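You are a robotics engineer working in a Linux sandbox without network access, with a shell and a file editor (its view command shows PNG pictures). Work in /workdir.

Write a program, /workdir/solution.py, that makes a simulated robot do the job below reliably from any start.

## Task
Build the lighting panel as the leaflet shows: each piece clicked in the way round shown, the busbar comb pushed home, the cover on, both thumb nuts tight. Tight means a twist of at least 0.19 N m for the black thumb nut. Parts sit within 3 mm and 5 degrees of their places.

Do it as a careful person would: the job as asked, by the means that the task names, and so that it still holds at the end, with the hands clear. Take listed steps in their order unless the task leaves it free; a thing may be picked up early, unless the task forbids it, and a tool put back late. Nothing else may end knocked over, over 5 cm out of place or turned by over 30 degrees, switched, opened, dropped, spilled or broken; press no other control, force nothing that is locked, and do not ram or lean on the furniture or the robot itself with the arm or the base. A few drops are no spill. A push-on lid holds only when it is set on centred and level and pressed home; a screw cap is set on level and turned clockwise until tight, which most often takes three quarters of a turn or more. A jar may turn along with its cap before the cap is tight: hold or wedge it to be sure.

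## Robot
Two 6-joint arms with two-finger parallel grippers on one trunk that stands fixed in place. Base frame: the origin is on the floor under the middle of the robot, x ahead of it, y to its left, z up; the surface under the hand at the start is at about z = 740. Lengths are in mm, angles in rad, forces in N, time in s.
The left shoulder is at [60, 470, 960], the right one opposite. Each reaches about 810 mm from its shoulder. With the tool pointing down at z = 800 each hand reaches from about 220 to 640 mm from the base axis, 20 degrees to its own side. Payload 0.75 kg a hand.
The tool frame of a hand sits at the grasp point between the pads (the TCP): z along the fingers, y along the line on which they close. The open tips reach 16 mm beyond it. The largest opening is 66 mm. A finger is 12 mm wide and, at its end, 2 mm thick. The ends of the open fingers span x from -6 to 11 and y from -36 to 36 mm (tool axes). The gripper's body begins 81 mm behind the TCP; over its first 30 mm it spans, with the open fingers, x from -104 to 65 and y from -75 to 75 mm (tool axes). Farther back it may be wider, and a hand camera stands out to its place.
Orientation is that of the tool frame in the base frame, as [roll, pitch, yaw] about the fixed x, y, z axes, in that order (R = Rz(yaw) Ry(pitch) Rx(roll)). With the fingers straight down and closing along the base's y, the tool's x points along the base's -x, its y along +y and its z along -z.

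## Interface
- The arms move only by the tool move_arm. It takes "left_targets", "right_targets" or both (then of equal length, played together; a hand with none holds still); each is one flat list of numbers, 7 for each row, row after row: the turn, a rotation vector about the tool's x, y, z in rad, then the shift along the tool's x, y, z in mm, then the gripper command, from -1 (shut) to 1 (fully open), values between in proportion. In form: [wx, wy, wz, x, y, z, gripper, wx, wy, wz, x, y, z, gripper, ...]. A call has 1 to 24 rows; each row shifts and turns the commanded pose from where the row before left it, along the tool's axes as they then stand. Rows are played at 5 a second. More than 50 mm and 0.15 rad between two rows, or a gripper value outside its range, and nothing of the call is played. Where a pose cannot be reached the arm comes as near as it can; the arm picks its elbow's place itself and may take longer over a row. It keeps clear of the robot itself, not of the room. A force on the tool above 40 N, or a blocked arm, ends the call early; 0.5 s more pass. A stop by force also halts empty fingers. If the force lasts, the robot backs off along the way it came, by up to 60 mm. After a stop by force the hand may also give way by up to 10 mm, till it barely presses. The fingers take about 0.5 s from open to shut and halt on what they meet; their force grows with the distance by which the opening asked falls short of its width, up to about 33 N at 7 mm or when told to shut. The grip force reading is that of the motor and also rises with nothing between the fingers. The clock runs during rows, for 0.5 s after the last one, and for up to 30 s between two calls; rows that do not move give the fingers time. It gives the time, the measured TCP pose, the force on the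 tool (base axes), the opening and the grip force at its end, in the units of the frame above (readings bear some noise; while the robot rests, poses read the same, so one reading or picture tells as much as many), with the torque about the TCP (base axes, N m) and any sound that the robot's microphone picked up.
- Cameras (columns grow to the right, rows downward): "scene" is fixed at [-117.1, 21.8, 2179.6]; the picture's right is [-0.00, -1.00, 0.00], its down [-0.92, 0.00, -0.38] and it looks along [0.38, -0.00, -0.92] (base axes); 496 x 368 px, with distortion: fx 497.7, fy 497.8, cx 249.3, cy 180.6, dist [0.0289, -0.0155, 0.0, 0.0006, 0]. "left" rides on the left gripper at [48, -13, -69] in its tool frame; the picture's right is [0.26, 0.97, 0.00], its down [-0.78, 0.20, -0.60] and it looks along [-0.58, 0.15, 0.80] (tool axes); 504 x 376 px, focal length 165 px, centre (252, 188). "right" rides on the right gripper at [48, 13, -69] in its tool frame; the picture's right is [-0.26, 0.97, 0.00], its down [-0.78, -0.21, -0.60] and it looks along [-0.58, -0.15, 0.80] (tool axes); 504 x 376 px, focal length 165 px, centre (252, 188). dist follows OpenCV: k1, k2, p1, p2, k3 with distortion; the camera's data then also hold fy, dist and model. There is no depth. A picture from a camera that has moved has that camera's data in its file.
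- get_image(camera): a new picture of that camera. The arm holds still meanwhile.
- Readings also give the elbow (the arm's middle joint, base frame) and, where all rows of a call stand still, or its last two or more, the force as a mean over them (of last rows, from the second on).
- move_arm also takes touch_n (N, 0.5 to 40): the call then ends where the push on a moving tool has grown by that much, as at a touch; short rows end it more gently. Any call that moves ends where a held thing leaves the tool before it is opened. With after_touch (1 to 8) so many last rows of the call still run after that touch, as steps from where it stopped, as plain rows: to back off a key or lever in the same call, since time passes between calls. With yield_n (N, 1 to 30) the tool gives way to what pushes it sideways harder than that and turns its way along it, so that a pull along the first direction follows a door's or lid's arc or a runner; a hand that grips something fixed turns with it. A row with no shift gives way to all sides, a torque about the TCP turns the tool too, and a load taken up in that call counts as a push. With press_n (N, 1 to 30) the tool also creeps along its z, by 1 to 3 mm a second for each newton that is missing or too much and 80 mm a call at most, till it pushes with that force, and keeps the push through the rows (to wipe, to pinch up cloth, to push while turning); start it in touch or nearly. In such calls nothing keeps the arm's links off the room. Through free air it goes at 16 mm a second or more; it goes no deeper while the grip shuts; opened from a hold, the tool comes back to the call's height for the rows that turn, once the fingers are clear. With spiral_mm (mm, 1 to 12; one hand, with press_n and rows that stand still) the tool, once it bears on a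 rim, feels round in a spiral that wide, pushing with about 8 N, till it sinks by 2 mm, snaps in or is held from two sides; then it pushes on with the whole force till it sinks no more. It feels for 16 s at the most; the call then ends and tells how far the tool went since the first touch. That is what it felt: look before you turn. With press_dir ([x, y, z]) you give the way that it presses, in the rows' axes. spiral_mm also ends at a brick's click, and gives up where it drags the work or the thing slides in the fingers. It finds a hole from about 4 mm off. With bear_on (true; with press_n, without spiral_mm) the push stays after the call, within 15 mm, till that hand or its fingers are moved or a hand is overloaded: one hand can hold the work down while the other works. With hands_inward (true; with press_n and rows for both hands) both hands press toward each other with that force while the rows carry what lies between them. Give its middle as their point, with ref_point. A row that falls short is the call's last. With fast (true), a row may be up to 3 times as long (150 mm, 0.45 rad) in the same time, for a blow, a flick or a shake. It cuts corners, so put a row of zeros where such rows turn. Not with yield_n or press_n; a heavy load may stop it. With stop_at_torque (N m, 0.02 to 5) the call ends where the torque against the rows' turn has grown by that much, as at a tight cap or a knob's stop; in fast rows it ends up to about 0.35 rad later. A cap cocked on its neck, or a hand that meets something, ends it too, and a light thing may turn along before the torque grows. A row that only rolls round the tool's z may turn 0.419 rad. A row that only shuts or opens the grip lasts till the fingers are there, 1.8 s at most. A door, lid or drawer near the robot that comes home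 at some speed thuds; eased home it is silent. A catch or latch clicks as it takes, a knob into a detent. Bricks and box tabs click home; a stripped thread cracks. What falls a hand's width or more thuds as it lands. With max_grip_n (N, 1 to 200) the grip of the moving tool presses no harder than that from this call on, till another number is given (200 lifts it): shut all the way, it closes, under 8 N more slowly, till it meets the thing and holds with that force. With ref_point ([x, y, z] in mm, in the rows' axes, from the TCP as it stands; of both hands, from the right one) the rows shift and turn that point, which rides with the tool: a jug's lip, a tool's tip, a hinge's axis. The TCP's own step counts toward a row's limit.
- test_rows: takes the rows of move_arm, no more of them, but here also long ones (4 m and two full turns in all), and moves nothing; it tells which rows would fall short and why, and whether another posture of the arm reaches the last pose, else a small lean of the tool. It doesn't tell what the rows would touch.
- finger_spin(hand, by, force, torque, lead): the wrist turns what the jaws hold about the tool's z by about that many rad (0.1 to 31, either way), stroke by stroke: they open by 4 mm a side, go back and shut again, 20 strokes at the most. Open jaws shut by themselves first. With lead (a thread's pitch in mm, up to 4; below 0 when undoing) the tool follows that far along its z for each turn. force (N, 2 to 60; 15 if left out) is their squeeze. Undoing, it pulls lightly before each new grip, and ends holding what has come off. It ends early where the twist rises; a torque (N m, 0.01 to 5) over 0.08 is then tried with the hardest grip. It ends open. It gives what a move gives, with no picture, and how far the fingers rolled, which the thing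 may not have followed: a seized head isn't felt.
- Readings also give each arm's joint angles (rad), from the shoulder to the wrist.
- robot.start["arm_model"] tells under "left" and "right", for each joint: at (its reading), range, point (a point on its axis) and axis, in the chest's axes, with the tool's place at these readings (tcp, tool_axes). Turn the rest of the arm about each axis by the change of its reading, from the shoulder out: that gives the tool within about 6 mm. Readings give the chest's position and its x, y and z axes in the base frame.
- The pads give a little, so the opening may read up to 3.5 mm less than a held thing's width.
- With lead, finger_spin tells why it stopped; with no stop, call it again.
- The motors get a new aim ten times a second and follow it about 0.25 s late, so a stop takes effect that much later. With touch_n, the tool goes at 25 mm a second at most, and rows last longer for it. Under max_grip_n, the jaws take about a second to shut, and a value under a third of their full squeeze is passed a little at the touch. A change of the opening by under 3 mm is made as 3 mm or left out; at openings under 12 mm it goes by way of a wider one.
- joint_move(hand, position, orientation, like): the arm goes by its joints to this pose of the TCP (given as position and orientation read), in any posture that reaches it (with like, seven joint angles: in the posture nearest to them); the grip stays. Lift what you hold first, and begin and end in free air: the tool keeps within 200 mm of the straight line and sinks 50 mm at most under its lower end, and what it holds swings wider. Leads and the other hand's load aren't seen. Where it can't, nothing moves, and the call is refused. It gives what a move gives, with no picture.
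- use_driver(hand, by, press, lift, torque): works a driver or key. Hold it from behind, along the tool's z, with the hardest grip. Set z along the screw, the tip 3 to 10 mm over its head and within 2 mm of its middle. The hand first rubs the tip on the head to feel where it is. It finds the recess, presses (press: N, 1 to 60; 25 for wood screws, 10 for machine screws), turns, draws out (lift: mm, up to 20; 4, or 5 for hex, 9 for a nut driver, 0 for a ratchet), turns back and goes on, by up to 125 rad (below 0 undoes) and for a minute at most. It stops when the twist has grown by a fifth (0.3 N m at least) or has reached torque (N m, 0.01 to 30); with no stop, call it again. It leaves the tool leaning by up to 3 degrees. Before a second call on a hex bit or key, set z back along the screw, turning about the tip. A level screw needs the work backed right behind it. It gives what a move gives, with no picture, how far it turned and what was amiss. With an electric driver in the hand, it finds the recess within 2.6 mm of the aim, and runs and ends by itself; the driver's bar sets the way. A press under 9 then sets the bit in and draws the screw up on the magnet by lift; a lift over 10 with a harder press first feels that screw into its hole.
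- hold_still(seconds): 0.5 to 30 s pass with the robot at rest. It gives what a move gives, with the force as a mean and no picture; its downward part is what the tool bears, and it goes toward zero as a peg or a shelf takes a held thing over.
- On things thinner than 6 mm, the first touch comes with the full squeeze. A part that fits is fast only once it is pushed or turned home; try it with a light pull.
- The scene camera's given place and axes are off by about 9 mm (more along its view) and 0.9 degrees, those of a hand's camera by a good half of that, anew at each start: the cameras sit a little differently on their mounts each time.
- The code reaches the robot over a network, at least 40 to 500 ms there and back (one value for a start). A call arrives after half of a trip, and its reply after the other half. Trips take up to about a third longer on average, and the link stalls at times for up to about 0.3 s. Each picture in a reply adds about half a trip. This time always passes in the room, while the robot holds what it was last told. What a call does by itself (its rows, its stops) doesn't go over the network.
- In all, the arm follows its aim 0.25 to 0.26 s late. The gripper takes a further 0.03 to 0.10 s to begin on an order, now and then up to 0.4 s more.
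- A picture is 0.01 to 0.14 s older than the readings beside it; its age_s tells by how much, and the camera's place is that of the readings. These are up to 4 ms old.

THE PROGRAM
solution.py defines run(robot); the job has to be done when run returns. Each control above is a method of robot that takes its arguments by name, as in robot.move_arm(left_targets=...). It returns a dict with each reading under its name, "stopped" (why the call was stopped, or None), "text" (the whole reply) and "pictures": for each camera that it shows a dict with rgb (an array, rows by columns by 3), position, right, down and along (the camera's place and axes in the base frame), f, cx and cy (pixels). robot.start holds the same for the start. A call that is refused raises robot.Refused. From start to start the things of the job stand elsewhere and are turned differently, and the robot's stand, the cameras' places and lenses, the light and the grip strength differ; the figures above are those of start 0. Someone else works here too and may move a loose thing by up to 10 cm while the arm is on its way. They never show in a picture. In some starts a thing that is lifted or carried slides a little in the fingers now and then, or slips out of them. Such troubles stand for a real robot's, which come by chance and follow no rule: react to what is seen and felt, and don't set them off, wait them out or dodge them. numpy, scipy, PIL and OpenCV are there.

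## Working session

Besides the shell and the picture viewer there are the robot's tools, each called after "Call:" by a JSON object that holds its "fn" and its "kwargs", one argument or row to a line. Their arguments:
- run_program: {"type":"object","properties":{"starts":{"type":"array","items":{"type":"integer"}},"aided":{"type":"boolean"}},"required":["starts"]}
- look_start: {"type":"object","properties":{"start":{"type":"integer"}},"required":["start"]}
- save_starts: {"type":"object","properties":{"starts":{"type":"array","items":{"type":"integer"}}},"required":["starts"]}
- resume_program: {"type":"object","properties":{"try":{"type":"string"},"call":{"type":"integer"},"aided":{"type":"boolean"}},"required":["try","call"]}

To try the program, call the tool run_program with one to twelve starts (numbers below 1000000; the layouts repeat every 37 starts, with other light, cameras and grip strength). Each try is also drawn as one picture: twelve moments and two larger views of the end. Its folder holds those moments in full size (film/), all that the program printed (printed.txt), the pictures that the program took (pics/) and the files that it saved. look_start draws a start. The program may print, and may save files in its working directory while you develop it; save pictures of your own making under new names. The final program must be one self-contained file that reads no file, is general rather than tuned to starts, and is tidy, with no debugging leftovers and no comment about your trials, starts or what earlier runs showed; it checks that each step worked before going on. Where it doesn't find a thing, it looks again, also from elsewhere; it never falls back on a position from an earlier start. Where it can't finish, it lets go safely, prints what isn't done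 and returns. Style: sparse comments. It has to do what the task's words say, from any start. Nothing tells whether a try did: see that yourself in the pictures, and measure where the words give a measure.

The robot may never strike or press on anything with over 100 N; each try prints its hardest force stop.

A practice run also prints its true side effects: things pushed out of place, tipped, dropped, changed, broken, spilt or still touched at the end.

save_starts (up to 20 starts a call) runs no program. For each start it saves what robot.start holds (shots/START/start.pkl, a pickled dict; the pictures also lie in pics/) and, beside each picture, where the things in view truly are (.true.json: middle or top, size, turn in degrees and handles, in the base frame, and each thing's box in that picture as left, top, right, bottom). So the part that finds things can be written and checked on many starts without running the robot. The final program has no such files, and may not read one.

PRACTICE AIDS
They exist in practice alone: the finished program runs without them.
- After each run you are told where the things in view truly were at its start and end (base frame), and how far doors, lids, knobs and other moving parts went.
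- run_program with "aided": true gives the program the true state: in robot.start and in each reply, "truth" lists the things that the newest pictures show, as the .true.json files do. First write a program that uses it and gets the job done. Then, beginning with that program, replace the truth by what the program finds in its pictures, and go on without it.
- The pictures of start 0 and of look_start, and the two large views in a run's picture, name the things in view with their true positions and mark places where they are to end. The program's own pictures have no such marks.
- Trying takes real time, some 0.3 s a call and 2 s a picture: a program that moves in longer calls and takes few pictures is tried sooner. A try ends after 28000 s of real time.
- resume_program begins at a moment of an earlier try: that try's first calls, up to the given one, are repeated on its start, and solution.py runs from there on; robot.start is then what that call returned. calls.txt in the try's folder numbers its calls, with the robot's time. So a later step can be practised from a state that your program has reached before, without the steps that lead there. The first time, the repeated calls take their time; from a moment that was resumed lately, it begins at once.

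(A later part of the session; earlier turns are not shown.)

```bash
cd /workdir && cat src/70_bench.py
```

```text
# ---------------------------------------------------------------- what is on the bench

def clearance(pts, berth, things, floor=TABLE):
    """For each row of points, the least room left to the things and the bench, up to 20 mm."""
    room = np.minimum(pts[..., 2] - floor, 20 + berth)
    lo, hi = pts.min((0, 1)) - 20, pts.max((0, 1)) + 20
    for shape, pose in things:
        box = apply(pose, shape.corners)
        if (box.min(0) < hi).all() and (box.max(0) > lo).all():
            local = (pts - pose[:3, 3]) @ pose[:3, :3]
            near = ((local > shape.bounds[0] - 15) & (local < shape.bounds[1] + 15)).all(-1)
            if near.any():
                room[near] = np.minimum(room[near], shape.distance(local[near]))
    return (room - berth).min(-1)


class Bench:
    """The arms, the cameras and all that is known of the things."""

    def __init__(self, robot):
        self.robot = robot
        self.arms = {hand: Arm(robot, hand, self.listen) for hand in HANDS}
        self.mounts = {hand: find_mount([(robot.start['pictures'][hand], arm.width)], usual_mount(arm.side))[0]
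                       for hand, arm in self.arms.items()}
        self.survey = Survey(self.arms, self.mounts)
        self.gains, self.heard, self.clicks, self.floor, self.lost = {}, '', 0, TABLE + 85, []
        self.panel, self.leaflet, self.lid, self.loose, self.fitted, self.used = BASE, None, None, [], [], None

    def listen(self, reply):
        self.heard += reply['text']
        self.clicks += reply['text'].count('snap') - reply['text'].count('pop')
        for arm in self.arms.values():
            arm.note(reply)
            if arm.load:
                arm.load.pose = arm.pose @ arm.hold

    @property
    def clicked(self):
        return self.heard.rfind('snap') > self.heard.rfind('pop')

    def other(self, arm):
        return self.arms[HANDS[arm.side > 0]]

    def scenery(self, *skip):
        base = self.survey.base
        fixed = [] if self.leaflet is None else [(self.panel, base), (LEAFLET, base @ self.leaflet)]
        fixed += [] if self.lid is None else [(COVER.shape, base @ self.lid)]
        return fixed + [(t.shape, t.pose) for t in self.loose if t not in skip]

    def picture(self, arm, picture=None):
        hand = arm.hand
        view = View(picture or self.robot.get_image(camera=hand)['pictures'][hand], self.survey.camera(hand, arm.read), hand, arm.read)
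        hide_fingers(view, self.mounts[hand], arm.width)
        self.other(arm).hide(view)
        if self.gains.get(hand) is None:
            self.gains[hand] = white_balance(view)
        if self.gains[hand] is not None:
            view.balance(self.gains[hand])
        return view

    def room(self, arm, M, width=None, skip=(), load=True):
        """Room that the hand, and what it holds, has at these poses."""
        things = self.scenery(arm.load, *skip) + [(PALM, self.other(arm).pose)]
        room = clearance(spanned(M, hand_points(arm.width if width is None else width)), BERTH, things, self.floor)
        if arm.load and load:
            room = np.minimum(room, clearance(spanned(M @ arm.hold, arm.load.kind.skin), 0.0, things))
        return np.minimum(room, off_stand(M) + 10)

    def within(self, place):
        """How far a place lies inside the part of the bench that things stood on."""
        return cv2.pointPolygonTest(self.used, place[:2].tolist(), True)

    def free_places(self, thing):
        """Spots with room for a thing, each with a cost for near neighbours."""
        grid = np.mgrid[250:661:15, -560:561:15].reshape(2, -1).T.astype(float)
        room = np.array([300.0 * (self.within(p) > 0.6 * thing.shape.radius) for p in grid])
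        for shape, pose in self.scenery(thing):
            hull = cv2.convexHull(apply(pose, shape.corners)[:, :2].astype(np.float32))
            room = np.minimum(room, [-cv2.pointPolygonTest(hull, p, True) for p in grid.tolist()])
        room -= thing.shape.radius
        places = []
        for k in np.argsort(np.linalg.norm(grid - [330, 0], axis=1) - 5 * np.minimum(room, 40)):
            if room[k] > 6 and len(places) < 18 and all(norm(grid[k] - p[:2]) > 65 for p, _ in places):
                places.append((np.r_[grid[k], TABLE], 0.8 * np.exp(-room[k] / 20)))
        if COVER in self.fitted:
            places += [(apply(self.survey.base, (x, y, 54)), 1.0) for x, y in ((-95, -62), (95, -62), (-60, 60), (0, 60), (60, 60))]
        return places

    def travel(self, arm, goal):
        """Goes to these joint angles, by a higher way where that is needed."""
        arm.anchor()
        ends = arm.place(np.array([arm.q, goal]))
        least = self.room(arm, ends) - 1
        ways = []
        for rise in (0, 40, 80, 130, 200):
            way = [arm.q, arm.raised(arm.q, rise), arm.raised(goal, rise), goal]
            path = np.vstack([np.linspace(a, b, 2 + int(np.abs(b - a).max() / 0.04)) for a, b in itertools.pairwise(way)])
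            M = arm.place(path)
            need = np.min([np.linalg.norm(M[:, :3, 3] - end[:3, 3], axis=1) * 0.1 + r for end, r in zip(ends, least)], axis=0)
            ways.append(((self.room(arm, M) - np.minimum(need, 12)).min(), way[1:]))
            if ways[-1][0] >= 0:
                break
        spare, way = max(ways, key=lambda w: w[0])
        if spare < -10:
            raise Trouble('no free way for the %s arm' % arm.hand)
        arm.follow(way)

    def park(self, *arms):
        for arm in arms or self.arms.values():
            if arm.away:
                self.travel(arm, arm.home)

    def go_and_look(self, arm, target, distance, rank=0, side=np.zeros(3)):
        """Takes a picture of a place from a free pose near the one that the arm is in, if possible from that side."""
        M = viewpoints(self.mounts[arm.hand], target, distance, attitudes())
        M = M[arm.room(M) > 3]
        q = arm.solve(M)
        cost = np.abs(q - arm.q) @ [1, 1, 1, 0.4, 0.4, 0.3] + 6 * (1 + M[:, 2, 2]) + 8 * M[:, :3, 2] @ side
        free = (k for k in np.roll(np.argsort(cost), -7 * rank)[:90] if self.room(arm, M[k:k + 1])[0] > 12)
        for k in itertools.islice(free, 1):
            self.park(self.other(arm))
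            self.travel(arm, q[k])
            return self.picture(arm)
        return None

    def calibrate(self):
        """Finds the base and the leaflet, and the errors of the joints' readings from views of the base."""
        views = [self.picture(arm, self.robot.start['pictures'][hand]) for hand, arm in self.arms.items()]
        seen = [(view, fit.pose) for view in views if (fit := self.sight_base(view, True))]
        scene = View(self.robot.start['pictures']['scene'], camera_pose(self.robot.start['pictures']['scene']))
        scene.balance(white_balance(scene))
        for arm, y in itertools.product(self.arms.values(), (0, 150, -100)):
            view = None if seen else self.go_and_look(arm, np.array([400, y * arm.side, TABLE]), 360)
            seen += [(view, fit.pose)] if view and (fit := self.sight_base(view, True)) else []
        if not seen:
            raise Trouble('the base was not found')
        seen += [(scene, fit.pose)] if (fit := find_base(scene)) else []
        self.leaflet = find_leaflet(seen)
        for arm in self.arms.values():
            for k, (distance, rank) in enumerate(((330, 0), (300, 4), (240, 8), (260, 12), (220, 2))):
                view = self.go_and_look(arm, apply(self.survey.base, Z * 10), distance, rank)
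                seen += [(view, fit.pose)] if view and (fit := self.sight_base(view, k < 2)) else []
        self.leaflet = find_leaflet(seen)
        views = [view for view, _ in seen if view.hand]
        for view in views:
            view.pose = self.survey.camera(view.hand, view.angles)
        for hand in HANDS:
            own = [view for view in views if view.hand == hand]
            self.gains[hand] = self.gains[hand] * colour_cast(own, self.survey.base)
            for view in own:
                view.balance(self.gains[hand])
        return views

    def sight_base(self, view, afresh=False):
        """Fits the base in a view and refines the survey by it."""
        fits = [find_base(view)] if afresh else []
        if self.survey.sightings:
            fits.append(Fit(view, self.panel, self.survey.base, self.survey.doubt(view), self.scenery()[1:]))
        fit = max((f for f in fits if f and f.share > 0.33), key=lambda f: f.support, default=None)
        if fit:
            self.survey.add(view, fit)
        return fit

    def short(self, kind):
        """How many parts with the body of this kind are not accounted for."""
        kinds = self.fitted + [thing.kind for thing in self.loose]
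        return sum(k in FAMILY[kind] for k, _ in STEPS) - sum(k in FAMILY[kind] for k in kinds)

    def wanted(self, kind):
        """Whether to look for such a part; one too many is allowed, as a known one may have been moved."""
        return self.short(kind) > -any(t.kind in FAMILY[kind] and kind is not COVER for t in self.loose)

    def sort_out(self, family):
        """Shares the kinds of a family that are still to be fitted out among its things, by their votes."""
        things = [t for t in self.loose if t.kind in family]
        slots = [family.index(kind) for kind, _ in STEPS[len(self.fitted):] if kind in family]
        votes = np.reshape([t.votes.max(1) - t.votes.max() + 25 * (np.array(family) == t.kind) for t in things], (-1, len(family)))
        given = dict(zip(*linear_sum_assignment(-votes[:, slots])))
        for i, thing in enumerate(things):
            thing.become(family[slots[given[i]] if i in given else votes[i].argmax()])

    def observe(self, view, earlier=(), discover=True):
        """Brings what is known of the loose things up to date with a view."""
        held = [arm.load for arm in self.arms.values()]
        for thing in list(self.loose):
            if thing in self.loose and thing not in held and view.grain(thing.middle) < COARSE:
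                self.check(thing, view, earlier)
        if discover and any(self.short(kind) > 0 for kind in FAMILY):
            self.discover(view, earlier)
        for family in set(FAMILY.values()):
            self.sort_out(family)

    def check(self, thing, view, earlier):
        others, grain = self.scenery(thing), view.grain(thing.middle)
        if weigh([view], thing.shape, thing.pose, others).shown < (0.3 if thing.kind is COVER else 0.6):
            return
        thing.looks += 1
        if (thing.looks < 3 or grain < 1.1 * thing.grain) and self.examine(view, earlier, lookalikes(thing, view)):
            return
        fit, sharp = Fit(view, thing.shape, thing.pose, thing.doubt, others), grain < 1.3 * thing.grain
        if not plausible(thing.kind, fit.share, weigh([view], thing.shape, fit.pose, others), 0.65 if sharp else 0.5):
            return self.forget(thing, thing.doubt is not ON_BENCH)
        thing.pose, thing.grain = settled(thing.kind, fit.pose) if sharp else thing.pose, min(grain, thing.grain)
        thing.vote(view, others)

    def discover(self, view, earlier):
        """Examines the patches of a view that have the colour of a missing part."""
        backdrop = Backdrop(view, self.scenery())
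        places = np.moveaxis(np.mgrid[190:830:3.0, -740:740:3.0, TABLE + 15:TABLE + 16], 0, -1)[:, :, 0]
        px = view.project(places)[0]
        usable = view.free(px) & (view.grain(places) < COARSE)
        for colour, blur, least, kinds in CLUES:
            like, untried, failures = likeness(view.hue, colour), usable.copy(), 0
            while failures < 3 and any(map(self.wanted, kinds)):
                clue = view.sample(px, np.float32(np.maximum(like - backdrop.like, 0) * ~backdrop.covered)) * usable
                clue = cv2.GaussianBlur(clue, (0, 0), blur / 3) * untried
                peak = np.unravel_index(clue.argmax(), clue.shape)
                if clue[peak] < least:
                    break
                found = self.examine(view, earlier, guesses(backdrop, px[peak], kinds))
                untried &= np.linalg.norm(places - places[peak], axis=2) > (1.5 if found else 4) * blur
                failures += not found
                if found:
                    self.examine(view, earlier, lookalikes(found, view))
                    backdrop = Backdrop(view, self.scenery())

    def examine(self, view, earlier, rough):
        """Takes in the guess that explains the views best, if need be in place of things that were misread."""
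        best, most = None, 0
        for kind, pose in rough:
            size, others = 0.06 * kind.shape.radius + 2, self.scenery(*self.in_the_way(kind, pose))
            kind, pose = max(variants(kind, pose), key=lambda v: weigh([view], v[0].shape, v[1], others, 400).gain)
            fit = Fit(view, kind.shape, pose, spread((size, size, 1), (0.3, 0.3, 7)), others)
            if fit.share < kind.clarity:
                continue
            pose = settled(kind, fit.pose)
            rivals = self.in_the_way(kind, pose)
            others = self.scenery(*rivals)
            here = weigh([view], kind.shape, fit.pose, others)
            if plausible(kind, fit.share, here) and here.shown > (0.4 if kind is COVER else 0.65) and not clash(kind, pose, others):
                views = [view] + [v for v in earlier if v.grain(pose[:3, 3]) < COARSE]
                weight = weigh(views, kind.shape, pose, others)
                gain = weight.gain * fit.share - 1.03 * sum(
                    max(0, weigh(views, t.shape, t.pose, others).gain) * Fit(view, t.shape, t.pose, t.doubt, others).share for t in rivals)
                if gain > most and plausible(kind, fit.share, weight, 0.8):
                    best, most = (Thing(kind, pose), rivals, views), gain
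        return best and self.admit(*best)

    def admit(self, thing, rivals, views):
        self.loose = [t for t in self.loose if t not in rivals] + [thing]
        thing.grain, thing.looks = views[0].grain(thing.middle), max([t.looks for t in rivals], default=0)
        for view in views:
            thing.vote(view, self.scenery(thing))
        return thing

    def in_the_way(self, kind, pose):
        held = [arm.load for arm in self.arms.values()]
        return [t for t in self.loose if t not in held and clash(kind, pose, [(t.shape, t.pose)])]

    def forget(self, thing, fell=False):
        say('   forget', thing.kind.name, thing.middle)
        self.loose.remove(thing)
        self.lost.append((thing.kind, thing.middle, fell))

    def look(self, target, distance, rank=0, side=np.zeros(3)):
        """A view of a place by the nearer hand that can give one, in a list that is empty if neither can."""
        for arm in sorted(self.arms.values(), key=lambda a: norm(a.root - target) + 150 * bool(a.load) - 60 * a.away):
            view = self.go_and_look(arm, target, distance, rank, side)
            if view:
                return [view]
        return []

    def search(self, kinds, near=None, views=()):
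        """Looks the bench over, nearest to a place first, until these kinds of part are accounted for."""
        spots = np.mgrid[230:791:35, -700:701:35, TABLE + 10:TABLE + 11].reshape(3, -1).T
        local = apply(inv(self.survey.base @ self.leaflet), spots)
        spots = spots[(np.hypot(spots[:, 0] - 60, np.abs(spots[:, 1]) - 470) < 760) & ((np.abs(local[:, 0]) > 220) | (local[:, 1] < -20))]
        apart = np.exp(-((spots[:, None] - spots) ** 2).sum(2) / 2 / 110 ** 2)
        weight = np.exp(-np.linalg.norm(spots - (self.survey.base[:3, 3] if near is None else near), axis=1) / (600 if near is None else 90))
        grain = np.full(len(spots), np.inf)
        for distance, limit, rank in ((250, 2.1, 0), (190, 1.4, 3)):
            earlier = []
            for _ in range(16 if near is None else 6):
                for view in views:
                    self.observe(view, earlier)
                    earlier.append(view)
                    px, depth = view.project(spots)
                    open_view = view.free(px, 20) & (cast(self.scenery(), view.pose[:3, 3], view.rays(px))[0] > depth - 60)
                    grain = np.where(open_view, np.minimum(grain, view.grain(spots)), grain)
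                views = []
                if all(self.short(kind) <= 0 for kind in kinds):
                    return
                if (grain < limit).all():
                    break
                k = (apart @ (weight * (grain >= limit)) * (grain >= limit)).argmax()
                views, grain[apart[k] > 0.85] = self.look(spots[k], distance, rank), 0

    def retrieve(self, kind, near):
        """Looks round a place for a part that has fallen, and may lie any way up and on other things."""
        for offset in (0 * X, -120 * X, 140 * Y, -140 * Y, 120 * X):
            spot = np.r_[(near + offset)[:2], TABLE + 20]
            views = [view for side in (0 * X, Y - 0.4 * X, -Y - 0.4 * X) for view in self.look(spot, 170 + kind.shape.radius, 0, 0.7 * side)]
            for view in views:
                self.observe(view, discover=False)
            if views and self.rummage(kind, views, spot):
                return self.sort_out(FAMILY[kind])

    def recall(self, needed):
        """Looks for the parts that have gone missing, and all over for one of the kind that is needed."""
        lost, self.lost = self.lost, []
        for kind, near, fell in reversed(lost):
            if fell and self.short(kind) > 0:
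                self.retrieve(kind, near)
            if self.short(kind) > 0:
                self.search([kind], near)
            if not fell and self.short(kind) > 0:
                self.retrieve(kind, near)
        if self.short(needed) > 0 and not any(t.kind is needed for t in self.loose):
            self.search([needed])
            for y in (0, 330, -330):
                if self.short(needed) > 0:
                    self.retrieve(needed, np.array([450, y, TABLE]))

    def rummage(self, kind, views, spot):
        others = self.scenery()
        backdrops, relief = [Backdrop(view, others) for view in views], Relief(others, spot, 260)
        places, clue, count = relief.places + Z * 10, 0, 0.7
        colours = [kind.shape.colour[0]] + [colour for colour, *_, kinds in CLUES if kind in kinds]
        for backdrop in backdrops:
            view = backdrop.view
            like = np.max([likeness(view.hue, np.multiply(colour, shade)) for colour in colours for shade in (1, 0.7)], axis=0)
            px, depth = view.project(places)
            seen = view.free(px) & (view.grain(places) < COARSE) & (view.sample(px, backdrop.depth) > depth - 10)
            clue, count = clue + view.sample(px, np.float32(np.maximum(like - backdrop.like, 0))) * seen, count + seen
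        clue = cv2.GaussianBlur(clue / count * (places[..., 0] > 200) * (places[..., 2] < TABLE + 100), (0, 0), kind.shape.radius / 6 + 2)
        due, at = STEPS[len(self.fitted)]
        seats = [self.survey.base @ frame(p=at + short) for short in (0 * Z, COMB_WAY if kind is COMB else 5 * Z) if kind is due]
        best, most = None, 0
        for _ in range(4):
            middle = places[np.unravel_index(clue.argmax(), clue.shape)]
            clue[np.linalg.norm((places - middle)[..., :2], axis=2) < kind.shape.radius + 10] = 0
            backdrops.sort(key=lambda b: -b.view.free(b.view.project(middle + disc(kind.shape.radius))[0]).mean() / b.view.grain(middle))
            views = [b.view for b in backdrops]
            for k, pose in enumerate(seats + fallen_guesses(kind, backdrops, relief, middle)):
                pose, share = fit_all(views, kind.shape, pose, spread(0.06 * kind.shape.radius + 2, 8), others)
                weight = weigh(views, kind.shape, pose, others)
                possible = k < len(seats) or apply(pose, kind.skin)[:, 2].min() > TABLE - 5.5 and not clash(kind, pose, others)
                if possible and plausible(kind, share, weight, 0.92) and weight.gain * share > most:
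                    best, most = pose, weight.gain * share
            if best is not None:
                return self.admit(Thing(kind, settled(kind, best)), [], views)
        return None

    def take_stock(self):
        """Finds the base and all the parts, and looks at the fronts of those that could be mistaken."""
        self.search(FAMILY, views=self.calibrate())
        for thing in list(self.loose):
            if thing in self.loose and thing.margin < 120:
                for view in self.look(thing.middle, 170, 0, thing.pose[:3, 2] * [1, 1, 0]):
                    self.observe(view)
        self.open_up()

    def open_up(self):
        self.floor = TABLE
        corners = [apply(pose, shape.corners)[:, :2] for shape, pose in self.scenery() if shape is not LEAFLET]
        self.used = cv2.convexHull(np.float32(np.vstack(corners)))
```

```bash
cd /workdir && cat src/90_job.py; head -20 src/80_plan.py
```

```text
# ---------------------------------------------------------------- handling

IN_HAND = spread((1.5, 0.7, 1.5), (1, 3, 1.5)), spread((5, 1, 5), (2, 10, 4))
UPRIGHT = spread((1.5, 0.3, 1.0), 0.3), spread((4, 0.3, 3), (0.3, 2, 0.3))
SHOW = []


def say(*words):
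    print(*[np.round(w, 1) if isinstance(w, np.ndarray) else round(float(w), 2) if isinstance(w, (float, np.floating)) else w for w in words])


def six(t):
    return np.r_[t[:3], t[3:] / DEG]


class Hands:
    """Picking up, handing over and setting down. A grasp is (tool pose in the part's frame, width, opening)."""

    def __init__(self, bench):
        self.bench = bench

    def close_in(self, arm, thing, grasp, pose):
        """Moves in from behind a grasp and shuts the fingers on the part."""
        G, width, opening = grasp
        M, before = pose @ G, thing.pose
        arm.grip = opening / 33 - 1

        def untouched():
            return norm(gap(before, thing.pose, thing.shape.centre)[:3]) < 4

        depths = np.arange(15, 61, 3)
        fingers = np.array([apply(back(G, depth), hand_points(width - 8)) for depth in depths])
        entry = depths[(clearance(fingers, 0.0, [(thing.shape, np.eye(4))], -1e3) > 0).argmax()]
        arm.line(back(M, entry + 2))
        for short, within in {entry: 2.5, 15: 2.5, 0: 1.3}.items():
            if untouched():
                arm.settle(back(M, short), TIP, within, 3)
        say('   near', entry, six(gap(M, arm.pose, TIP)), six(gap(before, thing.pose)))
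        hold = inv(arm.pose) @ pose
        hold[1, 3] -= apply(hold, G[:3, 3])[1]
        if untouched() and norm(gap(M, arm.pose, TIP)[:3]) < 7:
            arm.jaws(0, rest=1)
        say('   in width', arm.width, width)
        if not -4.5 < arm.width - width < 3:
            arm.jaws(opening, rest=1)
            arm.line(back(M, entry + 30))
            raise Trouble('the fingers missed the %s' % thing.kind.name)
        arm.load, arm.hold, arm.taken, arm.misfit = thing, hold, hold, False
        arm.span = width - 5, max(width, arm.width) + 3

    def approach(self, arm, thing, M):
        """Goes to a pose behind M and gives the pose that the part is seen in from there."""
        bench, kind, before = self.bench, thing.kind, thing.pose
        bench.park(bench.other(arm))
        arm.grip = 1.0
        M = back(M, 45)
        bench.travel(arm, arm.raised(arm.solve(M), max(0.0, TABLE + 75 - M[2, 3])))
        view = bench.picture(arm)
        bench.observe(view)
        if thing not in bench.loose or thing.kind is not kind or norm(gap(before, thing.pose)[3:]) > 0.3:
            raise Changed('the %s is not as it was' % kind.name)
        fit = Fit(view, thing.shape, thing.pose, thing.doubt, bench.scenery(thing))
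        weight = weigh([view], thing.shape, fit.pose, bench.scenery(thing))
        say('   look', fit.share, np.array(weight), six(gap(before, fit.pose)), thing.margin)
        SHOW.append((view, [(thing.shape, fit.pose)]))
        if not plausible(kind, fit.share, weight, 0.65):
            bench.forget(thing, thing.doubt is not ON_BENCH)
            raise Changed('the %s is not where it was' % kind.name)
        return fit.pose

    def drag(self, thing, arm, M, shift, hooked):
        local = inv(thing.pose) @ M
        M = self.approach(arm, thing, M) @ local
        arm.grip = -1.0
        arm.line(shifted(back(M, 8), Z * (22 if hooked else 5)))
        arm.settle(shifted(M, Z * 4), TIP, 2.0, 3)
        if not hooked:
            arm.bear(shifted(M, -Z), TIP, [-Z * 2, -Z * 4])
        say('   drag', hooked, shift, six(gap(M, arm.pose, TIP)), arm.force)
        start = arm.pose
        arm.line(shifted(start, shift), 0.3, force=unit(shift) if hooked else 3 * unit(shift) - 7 * Z)
        say('   dragged', six(gap(M, arm.pose, TIP)), arm.force)
        slack = 5 * hooked * unit(shift)
        thing.pose = shifted(thing.pose, gap(start, arm.pose, TIP)[:3] * [1, 1, 0] - slack)
        arm.relax()
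        arm.line(shifted(back(arm.pose, 30), Z * 25 - 2 * slack))
        arm.jaws(66, rest=1)
        self.bench.observe(self.bench.picture(arm))

    def grasp(self, arm, thing, grasp, pose):
        thing.pose = pose
        seen = self.approach(arm, thing, pose @ grasp[0])
        level = thing.kind is NUT and abs(pose[2, 2]) > 0.999
        try:
            self.close_in(arm, thing, grasp, frame((pose if level else seen)[:3, :3], seen[:3, 3]))
        except Trouble:
            self.bench.forget(thing, True)
            raise

    def take(self, arm, thing, grasp, pose):
        self.grasp(arm, thing, grasp, pose)
        arm.line(shifted(arm.pose, Z * 28))
        self.inspect(arm)

    def inspect(self, arm):
        """Measures how the part sits in the fingers, where it may have slid or swung, and gives the view."""
        bench, thing, tool = self.bench, arm.load, arm.pose
        view, kind, others = bench.picture(arm), thing.kind, bench.scenery(thing)
        A = carry(tool[:3, 3], thing.middle) @ np.kron(np.eye(2), tool[:3, :3])

        def fitted(hold, cov):
            return Fit(view, thing.shape, tool @ hold, A @ cov @ A.T, others)

        def evidence(fit):
            return fit.share * fit.support * weigh([view], thing.shape, fit.pose, others).agreement

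        fits = list(map(fitted, (arm.taken, arm.hold), UPRIGHT if kind is NUT else IN_HAND))
        fit = max(fits, key=lambda f: f.share + 0.04 * (f is fits[0]))
        if fit.share < 0.55:
            moves = [np.r_[-slide * tool[2, :3] * [1, 0, 1], Y * swing] for slide in (0, 10, 20) for swing in np.arange(-1.6, 1.7, 0.4)]
            other = max((fitted(twisted(arm.hold, move, TIP - 7 * Z), IN_HAND[1]) for move in moves), key=evidence)
            say('   wide', evidence(fit), evidence(other))
            fit = other if evidence(other) > 1.6 * max(map(evidence, fits)) + 4 else fit
        change = gap(thing.pose, fit.pose, thing.shape.centre)
        thing.pose = fit.pose
        thing.vote(view, others, True)
        bench.sort_out(FAMILY[kind])
        say('   held', *[f.share for f in fits], fit.share, six(change), arm.width, thing.margin)
        SHOW.append((view, [(thing.shape, fit.pose)]))
        arm.hold, mistaken = inv(tool) @ thing.pose, thing.kind is not kind or not np.allclose(thing.pose, fit.pose)
        if mistaken or fit is not fits[0]:
            arm.taken = arm.hold
        if mistaken or norm(change[:3]) > 9 or norm(change[3:]) > 7 * DEG:
            raise Changed('the %s is not held as was thought' % kind.name)
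        return view

    def carry(self, arm, pose):
        M = pose @ inv(arm.hold)
        if arm.room(M) < -2:
            raise Trouble('the %s cannot be carried there' % arm.load.kind.name)
        self.bench.travel(arm, arm.solve(M))
        return self.inspect(arm)

    def release(self, arm, extra=14):
        arm.load = None
        with contextlib.suppress(Trouble):
            arm.relax()
        arm.jaws(arm.width + extra, rest=1)
        arm.line(back(arm.pose, 42))

    def shed(self, arm):
        """Lowers whatever is in the fingers onto a free spot and lets go."""
        bench, thing = self.bench, arm.load
        arm.span = -1, 70
        low = min(apply(thing.pose, thing.kind.skin)[:, 2].min(), (apply(arm.pose, hand_points(arm.width))[:, 2] - BERTH).min())
        places = [np.r_[thing.middle[:2], TABLE]] + [p for p, _ in bench.free_places(thing)]
        M = np.array([shifted(arm.pose, np.r_[(p - thing.middle)[:2], p[2] + 4 - low]) for p in places])
        merit = [min(bench.within(p), 70) / 20 - norm(p - thing.middle) / 200 for p in places]
        goal = M[(np.minimum(arm.room(M), 4) + 3 * np.minimum(bench.room(arm, M), 4) + merit).argmax()]
        with contextlib.suppress(Trouble):
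            bench.park(bench.other(arm))
            bench.travel(arm, arm.raised(arm.solve(goal), 35))
            for height in range(26, -15, -8):
                arm.nudge(apply(goal, TIP) + Z * height, TIP)
                if apply(arm.pose, TIP)[2] > apply(goal, TIP)[2] + height + 4:
                    break
        bench.forget(thing, True)
        self.release(arm, 25)

    def lay(self, arm, thing, grasp, pose):
        bench = self.bench
        bench.park(bench.other(arm))
        bench.observe(self.carry(arm, shifted(pose, Z * 25)))
        M, middle = pose @ inv(arm.hold), apply(arm.hold, thing.shape.centre)
        if bench.room(arm, M[None], load=False)[0] < -2.5 or clearance(apply(pose, thing.kind.skin)[None], 0.0, bench.scenery(thing), 0)[0] < -0.5:
            raise Changed('no room to set the %s down' % thing.kind.name)
        arm.line(shifted(M, Z * 5))
        for depth in (1, 3, 5):
            goal = apply(shifted(M, -Z * depth), middle)
            arm.nudge(np.r_[apply(arm.pose, middle)[:2], goal[2]], middle)
            if apply(arm.pose, middle)[2] > goal[2] + 1.5:
                break
        say('   down', depth, six(gap(M, arm.pose, middle)), arm.force)
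        self.release(arm)
        thing.pose = settled(thing.kind, thing.pose)

    def receive(self, arm, thing, grasp, pose):
        bench, giver = self.bench, self.bench.other(arm)
        bench.park(arm)
        self.carry(giver, pose)
        arm.grip, M = grasp[2] / 33 - 1, thing.pose @ grasp[0]
        far = next((d for d in (120, 95, 70) if arm.room(back(M, d)) > 0), 45)
        bench.travel(arm, arm.solve(back(M, far)))
        giver.misfit = True
        self.close_in(arm, thing, grasp, thing.pose)
        self.release(giver)
        bench.park(giver)
        self.inspect(arm)

    def press(self, spot, way, attitudes, width, forces, travel=0.0):
        """Pushes with the fingertips from a spot of the panel on, ever harder, until something snaps."""
        bench, base = self.bench, self.bench.survey.base
        M = base @ np.array([frame(R, spot - R @ TIP) for R in attitudes])
        way, options = base[:3, :3] @ way, []
        for arm in bench.arms.values():
            cost = effort(arm, M, 0.8)
            for k in np.flatnonzero(np.isfinite(cost) & can_press(arm, M)):
                room = bench.room(arm, np.array([shifted(M[k], -4 * way), back(shifted(M[k], -4 * way), 25)]), width).min()
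                options += [(cost[k] + 2 * np.exp(-room / 2), arm, M[k])] * int(room > -1)
        if not options:
            raise Trouble('found no way to press')
        _, arm, M = min(options, key=lambda option: option[0])
        bench.park(bench.other(arm))
        arm.grip = width / 33 - 1
        bench.travel(arm, arm.solve(back(shifted(M, -5 * way), 30)))
        view = bench.picture(arm)
        fit = Fit(view, bench.panel, base, bench.survey.doubt(view), bench.scenery()[1:])
        SHOW.append((view, [(bench.panel, fit.pose)]))
        M = fit.pose @ inv(base) @ M
        arm.line(shifted(M, -5 * way))
        arm.settle(shifted(M, -4 * way), TIP, 1.2, 4)
        say('   press', arm.hand, fit.share, six(fit.twist), six(gap(M, arm.pose, TIP)))
        if travel:
            M = shifted(M, way * travel)
            arm.line(M, 0.25)
            arm.settle(M, TIP, 2.0, 2)
        bench.heard = ''
        with contextlib.suppress(Trouble):
            for force in forces:
                if not bench.clicked:
                    arm.bear(M, TIP, [unit(way - 0.3 * Z) * force * k for k in (0.6, 1)])
                    say('   pushed', force, gap(M, arm.pose, TIP)[:3] @ base[:3, :3], arm.force @ base[:3, :3])
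        arm.relax()
        arm.line(shifted(arm.pose, -5 * way))
        arm.line(back(arm.pose, 35))
        return arm


# ---------------------------------------------------------------- planning

BALLS = np.array([(3, 2, 11, 6), (2.5, 4, 1, 8), (2, 8, -11, 12), (0, 13, -27, 17), (0, 18, -48, 23), (0, 18, -68, 23)])
PALM_BALLS = np.array([(0, y, -92, 27) for y in (-55, -20, 20, 55)]
                      + [(42, 0, -85, 33), (-40, 0, -122, 34), (-80, 0, -117, 34), (0, 0, -140, 42), (0, 0, -190, 42)])
REGRASP, HANDOVER, ASKEW = 3.0, 3.5, 8.0
SWEEP, TRIM = 27 * DEG, 3 * DEG


class Grasps:
    """The ways to hold a kind of part: tool poses in its frame, with their widths, openings and costs."""

    def __init__(self, kind, arms):
        rows = []
        for middle, axis, half, penalty in kind.faces:
            y, (u, v) = np.eye(3)[axis], np.delete(np.eye(3), axis, 0)
            width = 2.0 * half[axis]
            for a in np.arange(0, 360, 15 if penalty else 5 if kind is NUT else 10) * DEG:
                z = np.cos(a) * u + np.sin(a) * v
                inside = np.array(half) - 1.8 - 5 * np.abs(np.cross(y, z))
```

```bash
cd /workdir && cat src/92_fit.py
```

```text
# ---------------------------------------------------------------- fitting

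FIRM = (8, 15, 20, 24, 28, 32)
SPOTS = np.mgrid[-3:3.1:0.5, -3:3.1:0.5].reshape(2, -1).T


class Seating:
    """Brings a held part into its seat. Offsets and misses are in the base's axes."""

    def __init__(self, hands, arm, seat, lean=np.zeros(3)):
        self.hands, self.bench, self.arm, self.seat, self.lean = hands, hands.bench, arm, seat, lean
        self.local, self.axes = inv(self.bench.survey.base) @ seat, self.bench.survey.base[:3, :3]

    @property
    def foot(self):
        return self.arm.hold[:3, 3]

    @property
    def miss(self):
        t = gap(self.seat, self.arm.pose @ self.arm.hold)
        return np.r_[t[:3] @ self.axes, t[3:] @ self.axes / DEG]

    def tool(self, offset):
        return shifted(self.seat, self.axes @ offset) @ inv(self.arm.hold)

    def sight(self, view=None):
        """Measures the part and the seat in one picture."""
        bench = self.bench
        view = view or self.hands.inspect(self.arm)
        fit = Fit(view, bench.panel, bench.survey.base, bench.survey.doubt(view), bench.scenery()[1:])
        SHOW[-1][1].append((bench.panel, fit.pose))
        self.seat = fit.pose @ self.local
        say('   panel', fit.share, six(fit.twist), 'miss', self.miss)

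    def arrive(self, way):
        """Follows the offsets of a way in, looking at each."""
        self.bench.park(self.bench.other(self.arm))
        self.sight(self.hands.carry(self.arm, shifted(self.seat, self.axes @ way[0])))
        for offset in way[1:]:
            self.hover(offset)
            self.sight()
        self.bench.heard = ''

    def hover(self, offset, within=(1.2, 1.2, 2.0)):
        M = self.tool(offset)
        if np.abs(self.miss[3:]).max() > 0.6 or norm(self.miss[:3] - offset) > 14:
            self.arm.line(M)
        self.arm.settle(M, self.foot, np.abs(self.axes @ within), 4)
        say('   hover', np.array(offset), self.miss)

    def bear(self, force, offset, aside=0.8):
        push = self.axes @ (self.lean * aside - Z * force)
        self.arm.bear(self.tool(offset), self.foot, [push / 2, push])
        say('   bear', force, np.array(offset), self.miss, self.arm.force)

    def sink(self, spot):
        """Lowers the part until it rests on something."""
        for _ in range(6):
            goal = self.miss[2] - 5
            self.bear(1.5, (*spot, goal))
            if self.miss[2] > goal + 2:
                break

    def pecks(self, rim, window, tries=7):
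        """Sets the part down at one spot after another; yields whether it has passed the height of the rim."""
        belief, trim = np.exp(-0.5 * (SPOTS ** 2).sum(1) / 1.1 ** 2), np.zeros(2)

        def passes(spots):
            return np.exp(-0.5 * (((spots[..., None, :] - SPOTS) / window) ** 4).sum(-1))

        for k in range(tries):
            spot = SPOTS[(passes(SPOTS) @ belief).argmax()]
            self.hover((*spot, rim + 3), (0.9, 0.8, 2.0))
            self.arm.nudge(self.seat[:3, 3] + self.axes @ (*spot, rim - 2), self.foot)
            say('   nudged', self.miss)
            self.sink(spot + trim)
            yield self.miss[2] < rim - 2.6
            belief *= 1 - 0.9 * passes(self.miss[:2])
            trim = np.clip(trim + 0.5 * (spot - self.miss[:2]), -1.5, 1.5)
            self.arm.relax()
            if k % 2:
                self.hover((*spot, rim + 4))
                self.sight()

    def click(self):
        """Presses ever harder, and a little towards the neighbour, until the part snaps in."""
        for force in (2, *FIRM):
            if not self.bench.clicked and (force > 2 or self.miss[0] * self.lean[0] < -0.7):
                try:
                    self.bear(force, np.clip(self.miss[:3], (-1, -0.5, -20), (0, 0.5, 20)), 3 + 0.05 * force)
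                except Trouble:
                    if not self.bench.clicked:
                        raise
        return self.bench.clicked

    def give_up(self, offset):
        self.arm.misfit = True
        self.arm.line(self.tool((*self.miss[:2], offset[2])))
        raise Trouble('the %s did not go in' % self.arm.load.kind.name)


def way_in(kind):
    if kind in (NEUTRAL, EARTH):
        return [(0, 0, 20), (0, 0, 9)]
    if kind is STOP:
        return [(4, 0, 75), (2.5, 0, 55), (1.5, 0, 10)]
    return [(7 if kind is BLANK else 12, 0, 20), (2.5, 0, 10)]


BUILT = functools.reduce(lambda shape, step: shape.plus(step[0].shape, step[1]), STEPS[2:-2], BASE)
CLIPPED = 12
WAYS = (True, False), (False, True)


class Fitter:
    """Does the job, step by step."""

    def __init__(self, robot):
        self.bench = Bench(robot)
        self.hands, self.unclipped = Hands(self.bench), 0
        self.grasps = functools.cache(lambda kind: Grasps(kind, self.bench.arms.values()))

    @property
    def step(self):
        return len(self.bench.fitted)

    def plan(self, kind, at, failures):
        """The plan for a part of this kind; a nut that the panel would screen off is fetched before it is built up."""
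        bench, base = self.bench, self.bench.survey.base
        for arm in bench.arms.values():
            if arm.load and (arm.load.kind is not kind or arm.misfit):
                self.put_down(arm)
        bench.recall(kind)
        things = [t for t in bench.loose if t.kind is kind]
        if not things:
            raise Trouble('the %s was not found' % kind.name)
        held = [t for t in things if any(arm.load is t for arm in bench.arms.values())] or list(filter(self.in_place, things))
        behind = [t for t in bench.loose if t.kind is NUT and norm((apply(inv(base), t.middle) - (0, 200, 0)) / (260, 150, 100)) < 1]
        for nut in behind if kind is not NUT and not held and len(failures) < 3 else ():
            plan = Plan(bench, nut, self.grasps(NUT), base @ frame(p=STEPS[-1][1]), failures)
            plan.things.append((BUILT, base))
            if plan.moves and plan.taking(nut.pose)[0].min() > plan.first.min() + 1:
                return plan
        seat = base @ frame(p=at + COMB_WAY * (kind is COMB))
        return min((Plan(bench, thing, self.grasps(kind), seat, failures) for thing in held or things), key=lambda p: p.cost)

    def in_place(self, thing):
        """Whether a part lies in the place of this step, or only wants pushing or turning home."""
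        kind, at = STEPS[self.step]
        local = inv(self.bench.survey.base) @ thing.pose
        miss = min((gap(frame(p=at) @ turn, local) for turn in kind.turns), key=lambda t: norm(t[3:]))
        middle, half = {NUT: (Z * 2, (4, 4, 9)), COMB: (COMB_WAY / 2, (3.5, 13, 3.5))}.get(kind, (Z, (3.5, 3.5, 5.5)))
        return thing.kind is kind and (np.abs(miss[:3] - middle) < half).all() and norm(miss[3:]) < 12 * DEG

    def mount(self, thing):
        bench = self.bench
        bench.loose.remove(thing)
        if thing.kind is COVER:
            bench.lid = frame(p=STEPS[self.step][1])
        else:
            bench.panel = bench.panel.plus(thing.shape, STEPS[self.step][1])
        bench.fitted.append(thing.kind)
        bench.heard = ''

    def clip(self, arm, thing, grasp, seat):
        way, on_rail = way_in(thing.kind), thing.kind not in (NEUTRAL, EARTH)
        seating = Seating(self.hands, arm, seat, -X * on_rail)
        seating.arrive(way)
        for k, sunk in enumerate(seating.pecks(4.8, (3.0, 1.0) if on_rail else (0.9, 0.9))):
            if (sunk or k > 2) and seating.click() or (sunk and not on_rail):
                break
        else:
            seating.give_up(way[0])
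        self.hands.release(arm, 9)
        self.secure(thing)

    def thumb(self, kind, at):
        top = kind.shape.bounds[1, 2]
        self.hands.press(np.add(at, (0, 10, 68) if top > 60 else (0, 0, top)), -Z, attitudes((0, 12, 24)), 0, FIRM)

    def secure(self, thing):
        """Presses a part that has not snapped in yet from above."""
        for _ in range(2):
            if not self.bench.clicked:
                self.thumb(*STEPS[self.step])
        if not self.bench.clicked:
            raise Trouble('the %s did not click in' % thing.kind.name)
        self.mount(thing)

    def mend(self):
        """Presses the parts again, the nearest to the newest first, while fewer are heard to be in than should be."""
        clipped, newest = STEPS[:min(self.step, CLIPPED)], STEPS[self.step - 1][1]
        for kind, at in sorted(clipped, key=lambda step: norm(np.subtract(step[1], newest))):
            if self.bench.clicks + self.unclipped < len(clipped):
                with contextlib.suppress(Trouble):
                    self.recover()
                    self.thumb(kind, at)
        self.unclipped, self.bench.heard = max(len(clipped) - self.bench.clicks, 0), ''

    def comb(self, arm, thing, grasp, seat):
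        seating = Seating(self.hands, arm, seat)
        seating.arrive([(0, 0, 45), (0, 0, 10)])
        if not any(seating.pecks(5.0, (0.9, 3.0))):
            seating.give_up((0, 0, 45))
        self.hands.release(arm, 6)
        self.push_home(thing)

    def push_home(self, comb):
        leans = [rot(X * a * DEG) @ rot(Z * s * np.pi / 2) @ DOWN for a in (25, 35, 45, 55) for s in BOTH]
        home, miss = np.array(STEPS[self.step][1]), COMB_WAY
        for forces in ((8, 14, 20), (14, 20, 26), (20, 26, 32)):
            miss = self.placed(comb, self.hands.press(home + (0, miss[1] - 17, 6), Y, leans, 46, forces, 3 - miss[1]))
            if norm(miss[:3]) < 2.5 and norm(miss[3:]) < 4:
                return self.mount(comb)
            if norm(miss[[0, 2]]) > 3 or norm(miss[3:]) > 8:
                break
        raise Trouble('the comb did not go home')

    def placed(self, thing, arm=None):
        """How far the part of this step is seen to be from its place, in mm and degrees."""
        bench, place = self.bench, frame(p=STEPS[self.step][1])
        views = [bench.picture(arm)] if arm else bench.look(thing.middle, 130 + thing.shape.radius)
        if not views:
            raise Trouble('the %s cannot be looked at' % thing.kind.name)
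        view, others = views[0], bench.scenery(thing)[1:]
        base = Fit(view, bench.panel, bench.survey.base, bench.survey.doubt(view), [*others, (thing.shape, bench.survey.base @ place)]).pose
        others.append((bench.panel, base))
        last = inv(bench.survey.base) @ thing.pose
        fits = [Fit(view, thing.shape, base @ pose, spread((2.5, 2.5, 0.5 if thing.kind is COMB else 2.5), 1.5), others)
                for pose in (place, last, shifted(place, (last - place)[:3, 3] / 2))]
        fit = max(fits, key=lambda f: f.share + 0.03 * (f is fits[0]))
        miss = gap(place, inv(base) @ fit.pose) / np.repeat([1, DEG], 3)
        SHOW.append((view, [(thing.shape, fit.pose), (bench.panel, base)]))
        say('   placed', *[f.share for f in fits], np.array(weigh([view], thing.shape, fit.pose, others)), miss)
        if fit.share < 0.3:
            bench.forget(thing, True)
            raise Trouble('the %s is not in its place' % thing.kind.name)
        thing.pose = bench.survey.base @ inv(base) @ fit.pose
        return miss

    def cover(self, arm, thing, grasp, seat):
        seating = Seating(self.hands, arm, seat)
        seating.arrive([(0, 0, 50), (0, 0, 36)])
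        if not any(seating.miss[2] < 2.5 for _ in seating.pecks(22.0, (0.8, 0.8), 10)):
            seating.give_up((0, 0, 50))
        self.hands.release(arm, 9)
        self.check_cover(thing, arm)

    def check_cover(self, cover, arm=None):
        miss = self.placed(cover, arm)
        if norm(miss[:3]) > 3 or norm(miss[3:]) > 2:
            raise Trouble('the cover is not seated')
        self.mount(cover)

    def nut(self, arm, thing, grasp, seat):
        if arm.load:
            seating = Seating(self.hands, arm, seat)
            seating.arrive([(0, 0, 36), (0, 0, 26)])
            self.thread(arm, seating)
            self.tighten(arm, seating.seat[:3, 3])
        else:
            self.hands.grasp(arm, thing, grasp, frame(seat[:3, :3], thing.pose[:3, 3]))
            self.tighten(arm, np.r_[thing.pose[:2, 3], seat[2, 3]])
        miss = self.placed(thing, arm)
        if norm(miss[:2]) > 3 or miss[2] > 2.8:
            raise Trouble('the nut has not run down its stud')
        self.mount(thing)

    def thread(self, arm, seating):
        """Sets the nut down and wriggles it until it drops over the stud."""
        for _ in seating.pecks(14.5, (0.8, 0.8), 24):
            for by in (0.4, -0.8, 0.4):
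                if seating.miss[2] > 12:
                    arm.roll(by)
                    say('   wriggle', seating.miss)
            if seating.miss[2] < 12 and norm(seating.miss[:2]) < 3.5:
                seating.sink(seating.miss[:2])
                if seating.miss[2] < 0.5:
                    arm.line(seating.tool((*seating.miss[:2], 36)))
                    arm.hold = arm.taken = arm.hold @ frame(rot(X * np.pi), Z * 23.4)
                    raise Changed('the nut is upside down')
                if seating.miss[2] < 8.5:
                    return
        seating.give_up((0, 0, 36))

    def tighten(self, arm, foot):
        """Turns the nut in strokes short enough to pass the modules, until two in a row meet a firm twist.
        Near a stroke's end that may be a finger on a module, so the second one must come early."""
        base, R = self.bench.survey.base, arm.pose[:3, :3]
        middle = frame(R, foot + Z * 8.5 - R[:, 2] * TIP[2])
        panel = [(self.bench.panel, shifted(base, foot - apply(base, STEPS[self.step][1])))]
        centre, twists, sweep = (arm.solve(middle) - arm.offset)[5], [0.06] * 5, SWEEP
        while sweep > 5.5 * TRIM and (sweep_room(middle[None], sweep, panel)[0] < 3.2 or abs(centre) + sweep > 2.93):
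            sweep -= TRIM
        firm = tight = misses = turned = 0
        arm.load = None
        arm.relax()
        while not tight and misses < 3 and turned < 48:
            arm.jaws(34, rest=1)
            drag = -arm.roll(centre - sweep - arm.read[5], 0.35)
            sweep = max(sweep - TRIM * (drag > np.median(twists) + 0.17), 4 * TRIM)
            start = middle @ frame(rot(Z * -sweep))
            arm.square(start, TIP)
            arm.settle(start, TIP, 2.5, 3)
            arm.jaws(0, rest=0)
            misses, turned = 0 if 20 < arm.width < 28 else misses + 1, turned + 2 * sweep - 0.14
            before, firm = firm, self.stroke(arm, centre + sweep, twists, firm)
            say('   stroke', turned / 6.28, sweep / DEG, drag, np.array(twists[-3:]) * 100, arm.width, gap(start, arm.pose)[:3],
                (arm.read[5] - centre) / DEG)
            early = arm.read[5] < centre + 10 * DEG
            tight, sweep = before and firm and early, max(sweep - TRIM * (firm and not early), 4 * TRIM)
        self.hands.release(arm, 34 - arm.width)
        if not tight:
            raise Trouble('the nut did not get tight')

    def stroke(self, arm, end, twists, slow):
        """Rolls the wrist on to an angle, noting the twists; true if it stopped at one well above the wrist's own friction."""
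        while (left := end - arm.read[5]) > 0.06 and 20 < arm.width < 28:
            beyond = np.array(twists) - np.median(twists)
            twists.append(arm.roll(min(left, 0.07 if slow or beyond[-1] > 0.1 else 0.32)))
            if twists[-1] - np.median(twists) > (0.26 if (beyond > 0.1).sum() < 25 else 0.22):
                return True
        return False

    def recover(self):
        """Brings the arms into a known state after a trouble."""
        for arm in self.bench.arms.values():
            if arm.emptied:
                arm.span = -1, 70
                arm.jaws(0, rest=1)
                if arm.width > 3:
                    self.hands.shed(arm)
                else:
                    self.bench.forget(arm.load, True)
                    arm.load = None
            if arm.adrift and arm.away:
                with contextlib.suppress(Trouble):
                    arm.push(gap(arm.pose, arm.place(arm.raised(arm.q, 30)))[:3])
                arm.anchor()

    def advance(self):
        """Does the next step."""
        step, failures, changes, drags, finishes = self.step, [], [], 0, 0
        kind, at = STEPS[step]
        fit, finish = {COMB: (self.comb, self.push_home), COVER: (self.cover, self.check_cover),
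                       NUT: (self.nut, None)}.get(kind, (self.clip, self.secure))
        acts = {'take': self.hands.take, 'set': self.hands.lay, 'pass': self.hands.receive, 'fit': fit}
        for _ in range(40):
            move = None
            try:
                self.recover()
                plan = self.plan(kind, at, failures + changes[2:])
                in_place = plan.holder is None and finishes < 3 and self.in_place(plan.thing)
                finishes += in_place
                if in_place and finish:
                    move = ()
                    say('  finish', 'call', self.bench.robot.n)
                    return finish(plan.thing)
                topples = plan.thing.pose[2, 2] > 0.9 and plan.thing.kind in (NUT, BLANK, STOP, *FAMILY[BLUE_BREAKER])
                awkward = not plan.moves or plan.first.min() > 3.5 and not topples
                if plan.holder is None and awkward and not in_place and drags < 6 and (drag := plan.dragging(WAYS[drags % 2])):
                    drags += 1
                    say('  drag', plan.first.min(), 'call', self.bench.robot.n)
                    self.hands.drag(plan.thing, *drag)
                    continue
                if not plan.moves:
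                    if plan.holder is not None:
                        self.put_down(plan.arms[plan.holder])
                    else:
                        self.bench.forget(plan.thing, True)
                    raise Trouble('found no way to bring the %s' % kind.name)
                what, arm, k, pose = plan.moves[-1 if in_place else 0]
                grasp, move = (plan.grasps.pose[k], plan.grasps.width[k], plan.grasps.opening[k]), (what, arm, plan.grasps.pose[k])
                say(' ', ' '.join(w + a.hand[0].upper() for w, a, _, _ in plan.moves), k, 'cost', plan.cost, 'call', self.bench.robot.n,
                    'tilt', np.arccos(min(1, -(pose @ grasp[0])[2, 2])) / DEG, 'room', float(arm.room(pose @ grasp[0])))
                acts[what](arm, plan.thing, grasp, pose)
            except Trouble as trouble:
                say('  trouble at call', self.bench.robot.n)
                print('Setback: %s.' % trouble)
                (changes if isinstance(trouble, Changed) else failures).append(move)
                if len(failures) > 6 or failures.count(None) > 2:
                    break
            if self.step > step:
                return
        raise Trouble('the %s could not be fitted' % kind.name)

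    def put_down(self, arm):
        """Leaves what the arm holds on the bench."""
        for rank in (0, 0, 12, 30):
            plan = Plan(self.bench, arm.load, self.grasps(arm.load.kind), self.bench.survey.base)
            plan.stage()
            costs = plan.staged[:, plan.holder, -1] + plan.staged.min((1, 2))
            if np.isfinite(costs).sum() > rank:
                with contextlib.suppress(Trouble):
                    self.hands.lay(arm, arm.load, None, plan.spots[np.argsort(costs)[rank]])
                self.recover()
            if not arm.load:
                return
        self.hands.shed(arm)

    def leave(self):
        """Lets go of everything and takes the hands away."""
        for arm in sorted(self.bench.arms.values(), key=lambda a: not a.load):
            for _ in range(3):
                try:
                    self.recover()
                    if arm.load:
                        self.put_down(arm)
                    self.bench.park(arm)
                    break
                except (Trouble, self.bench.robot.Refused) as trouble:
                    print('The %s hand was not cleared: %s.' % (arm.hand, trouble))


def run(robot):
    fitter = Fitter(robot)
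    try:
        fitter.bench.take_stock()
        while fitter.step < len(STEPS):
            fitter.advance()
            fitter.mend()
        print('All parts are on, but not all are clicked in.' if fitter.unclipped else 'The panel is built.')
    except (Trouble, robot.Refused) as trouble:
        print('Gave up: %s. Not fitted: %s.' % (trouble, ', '.join(kind.name for kind, _ in STEPS[fitter.step:])))
    finally:
        fitter.leave()
```

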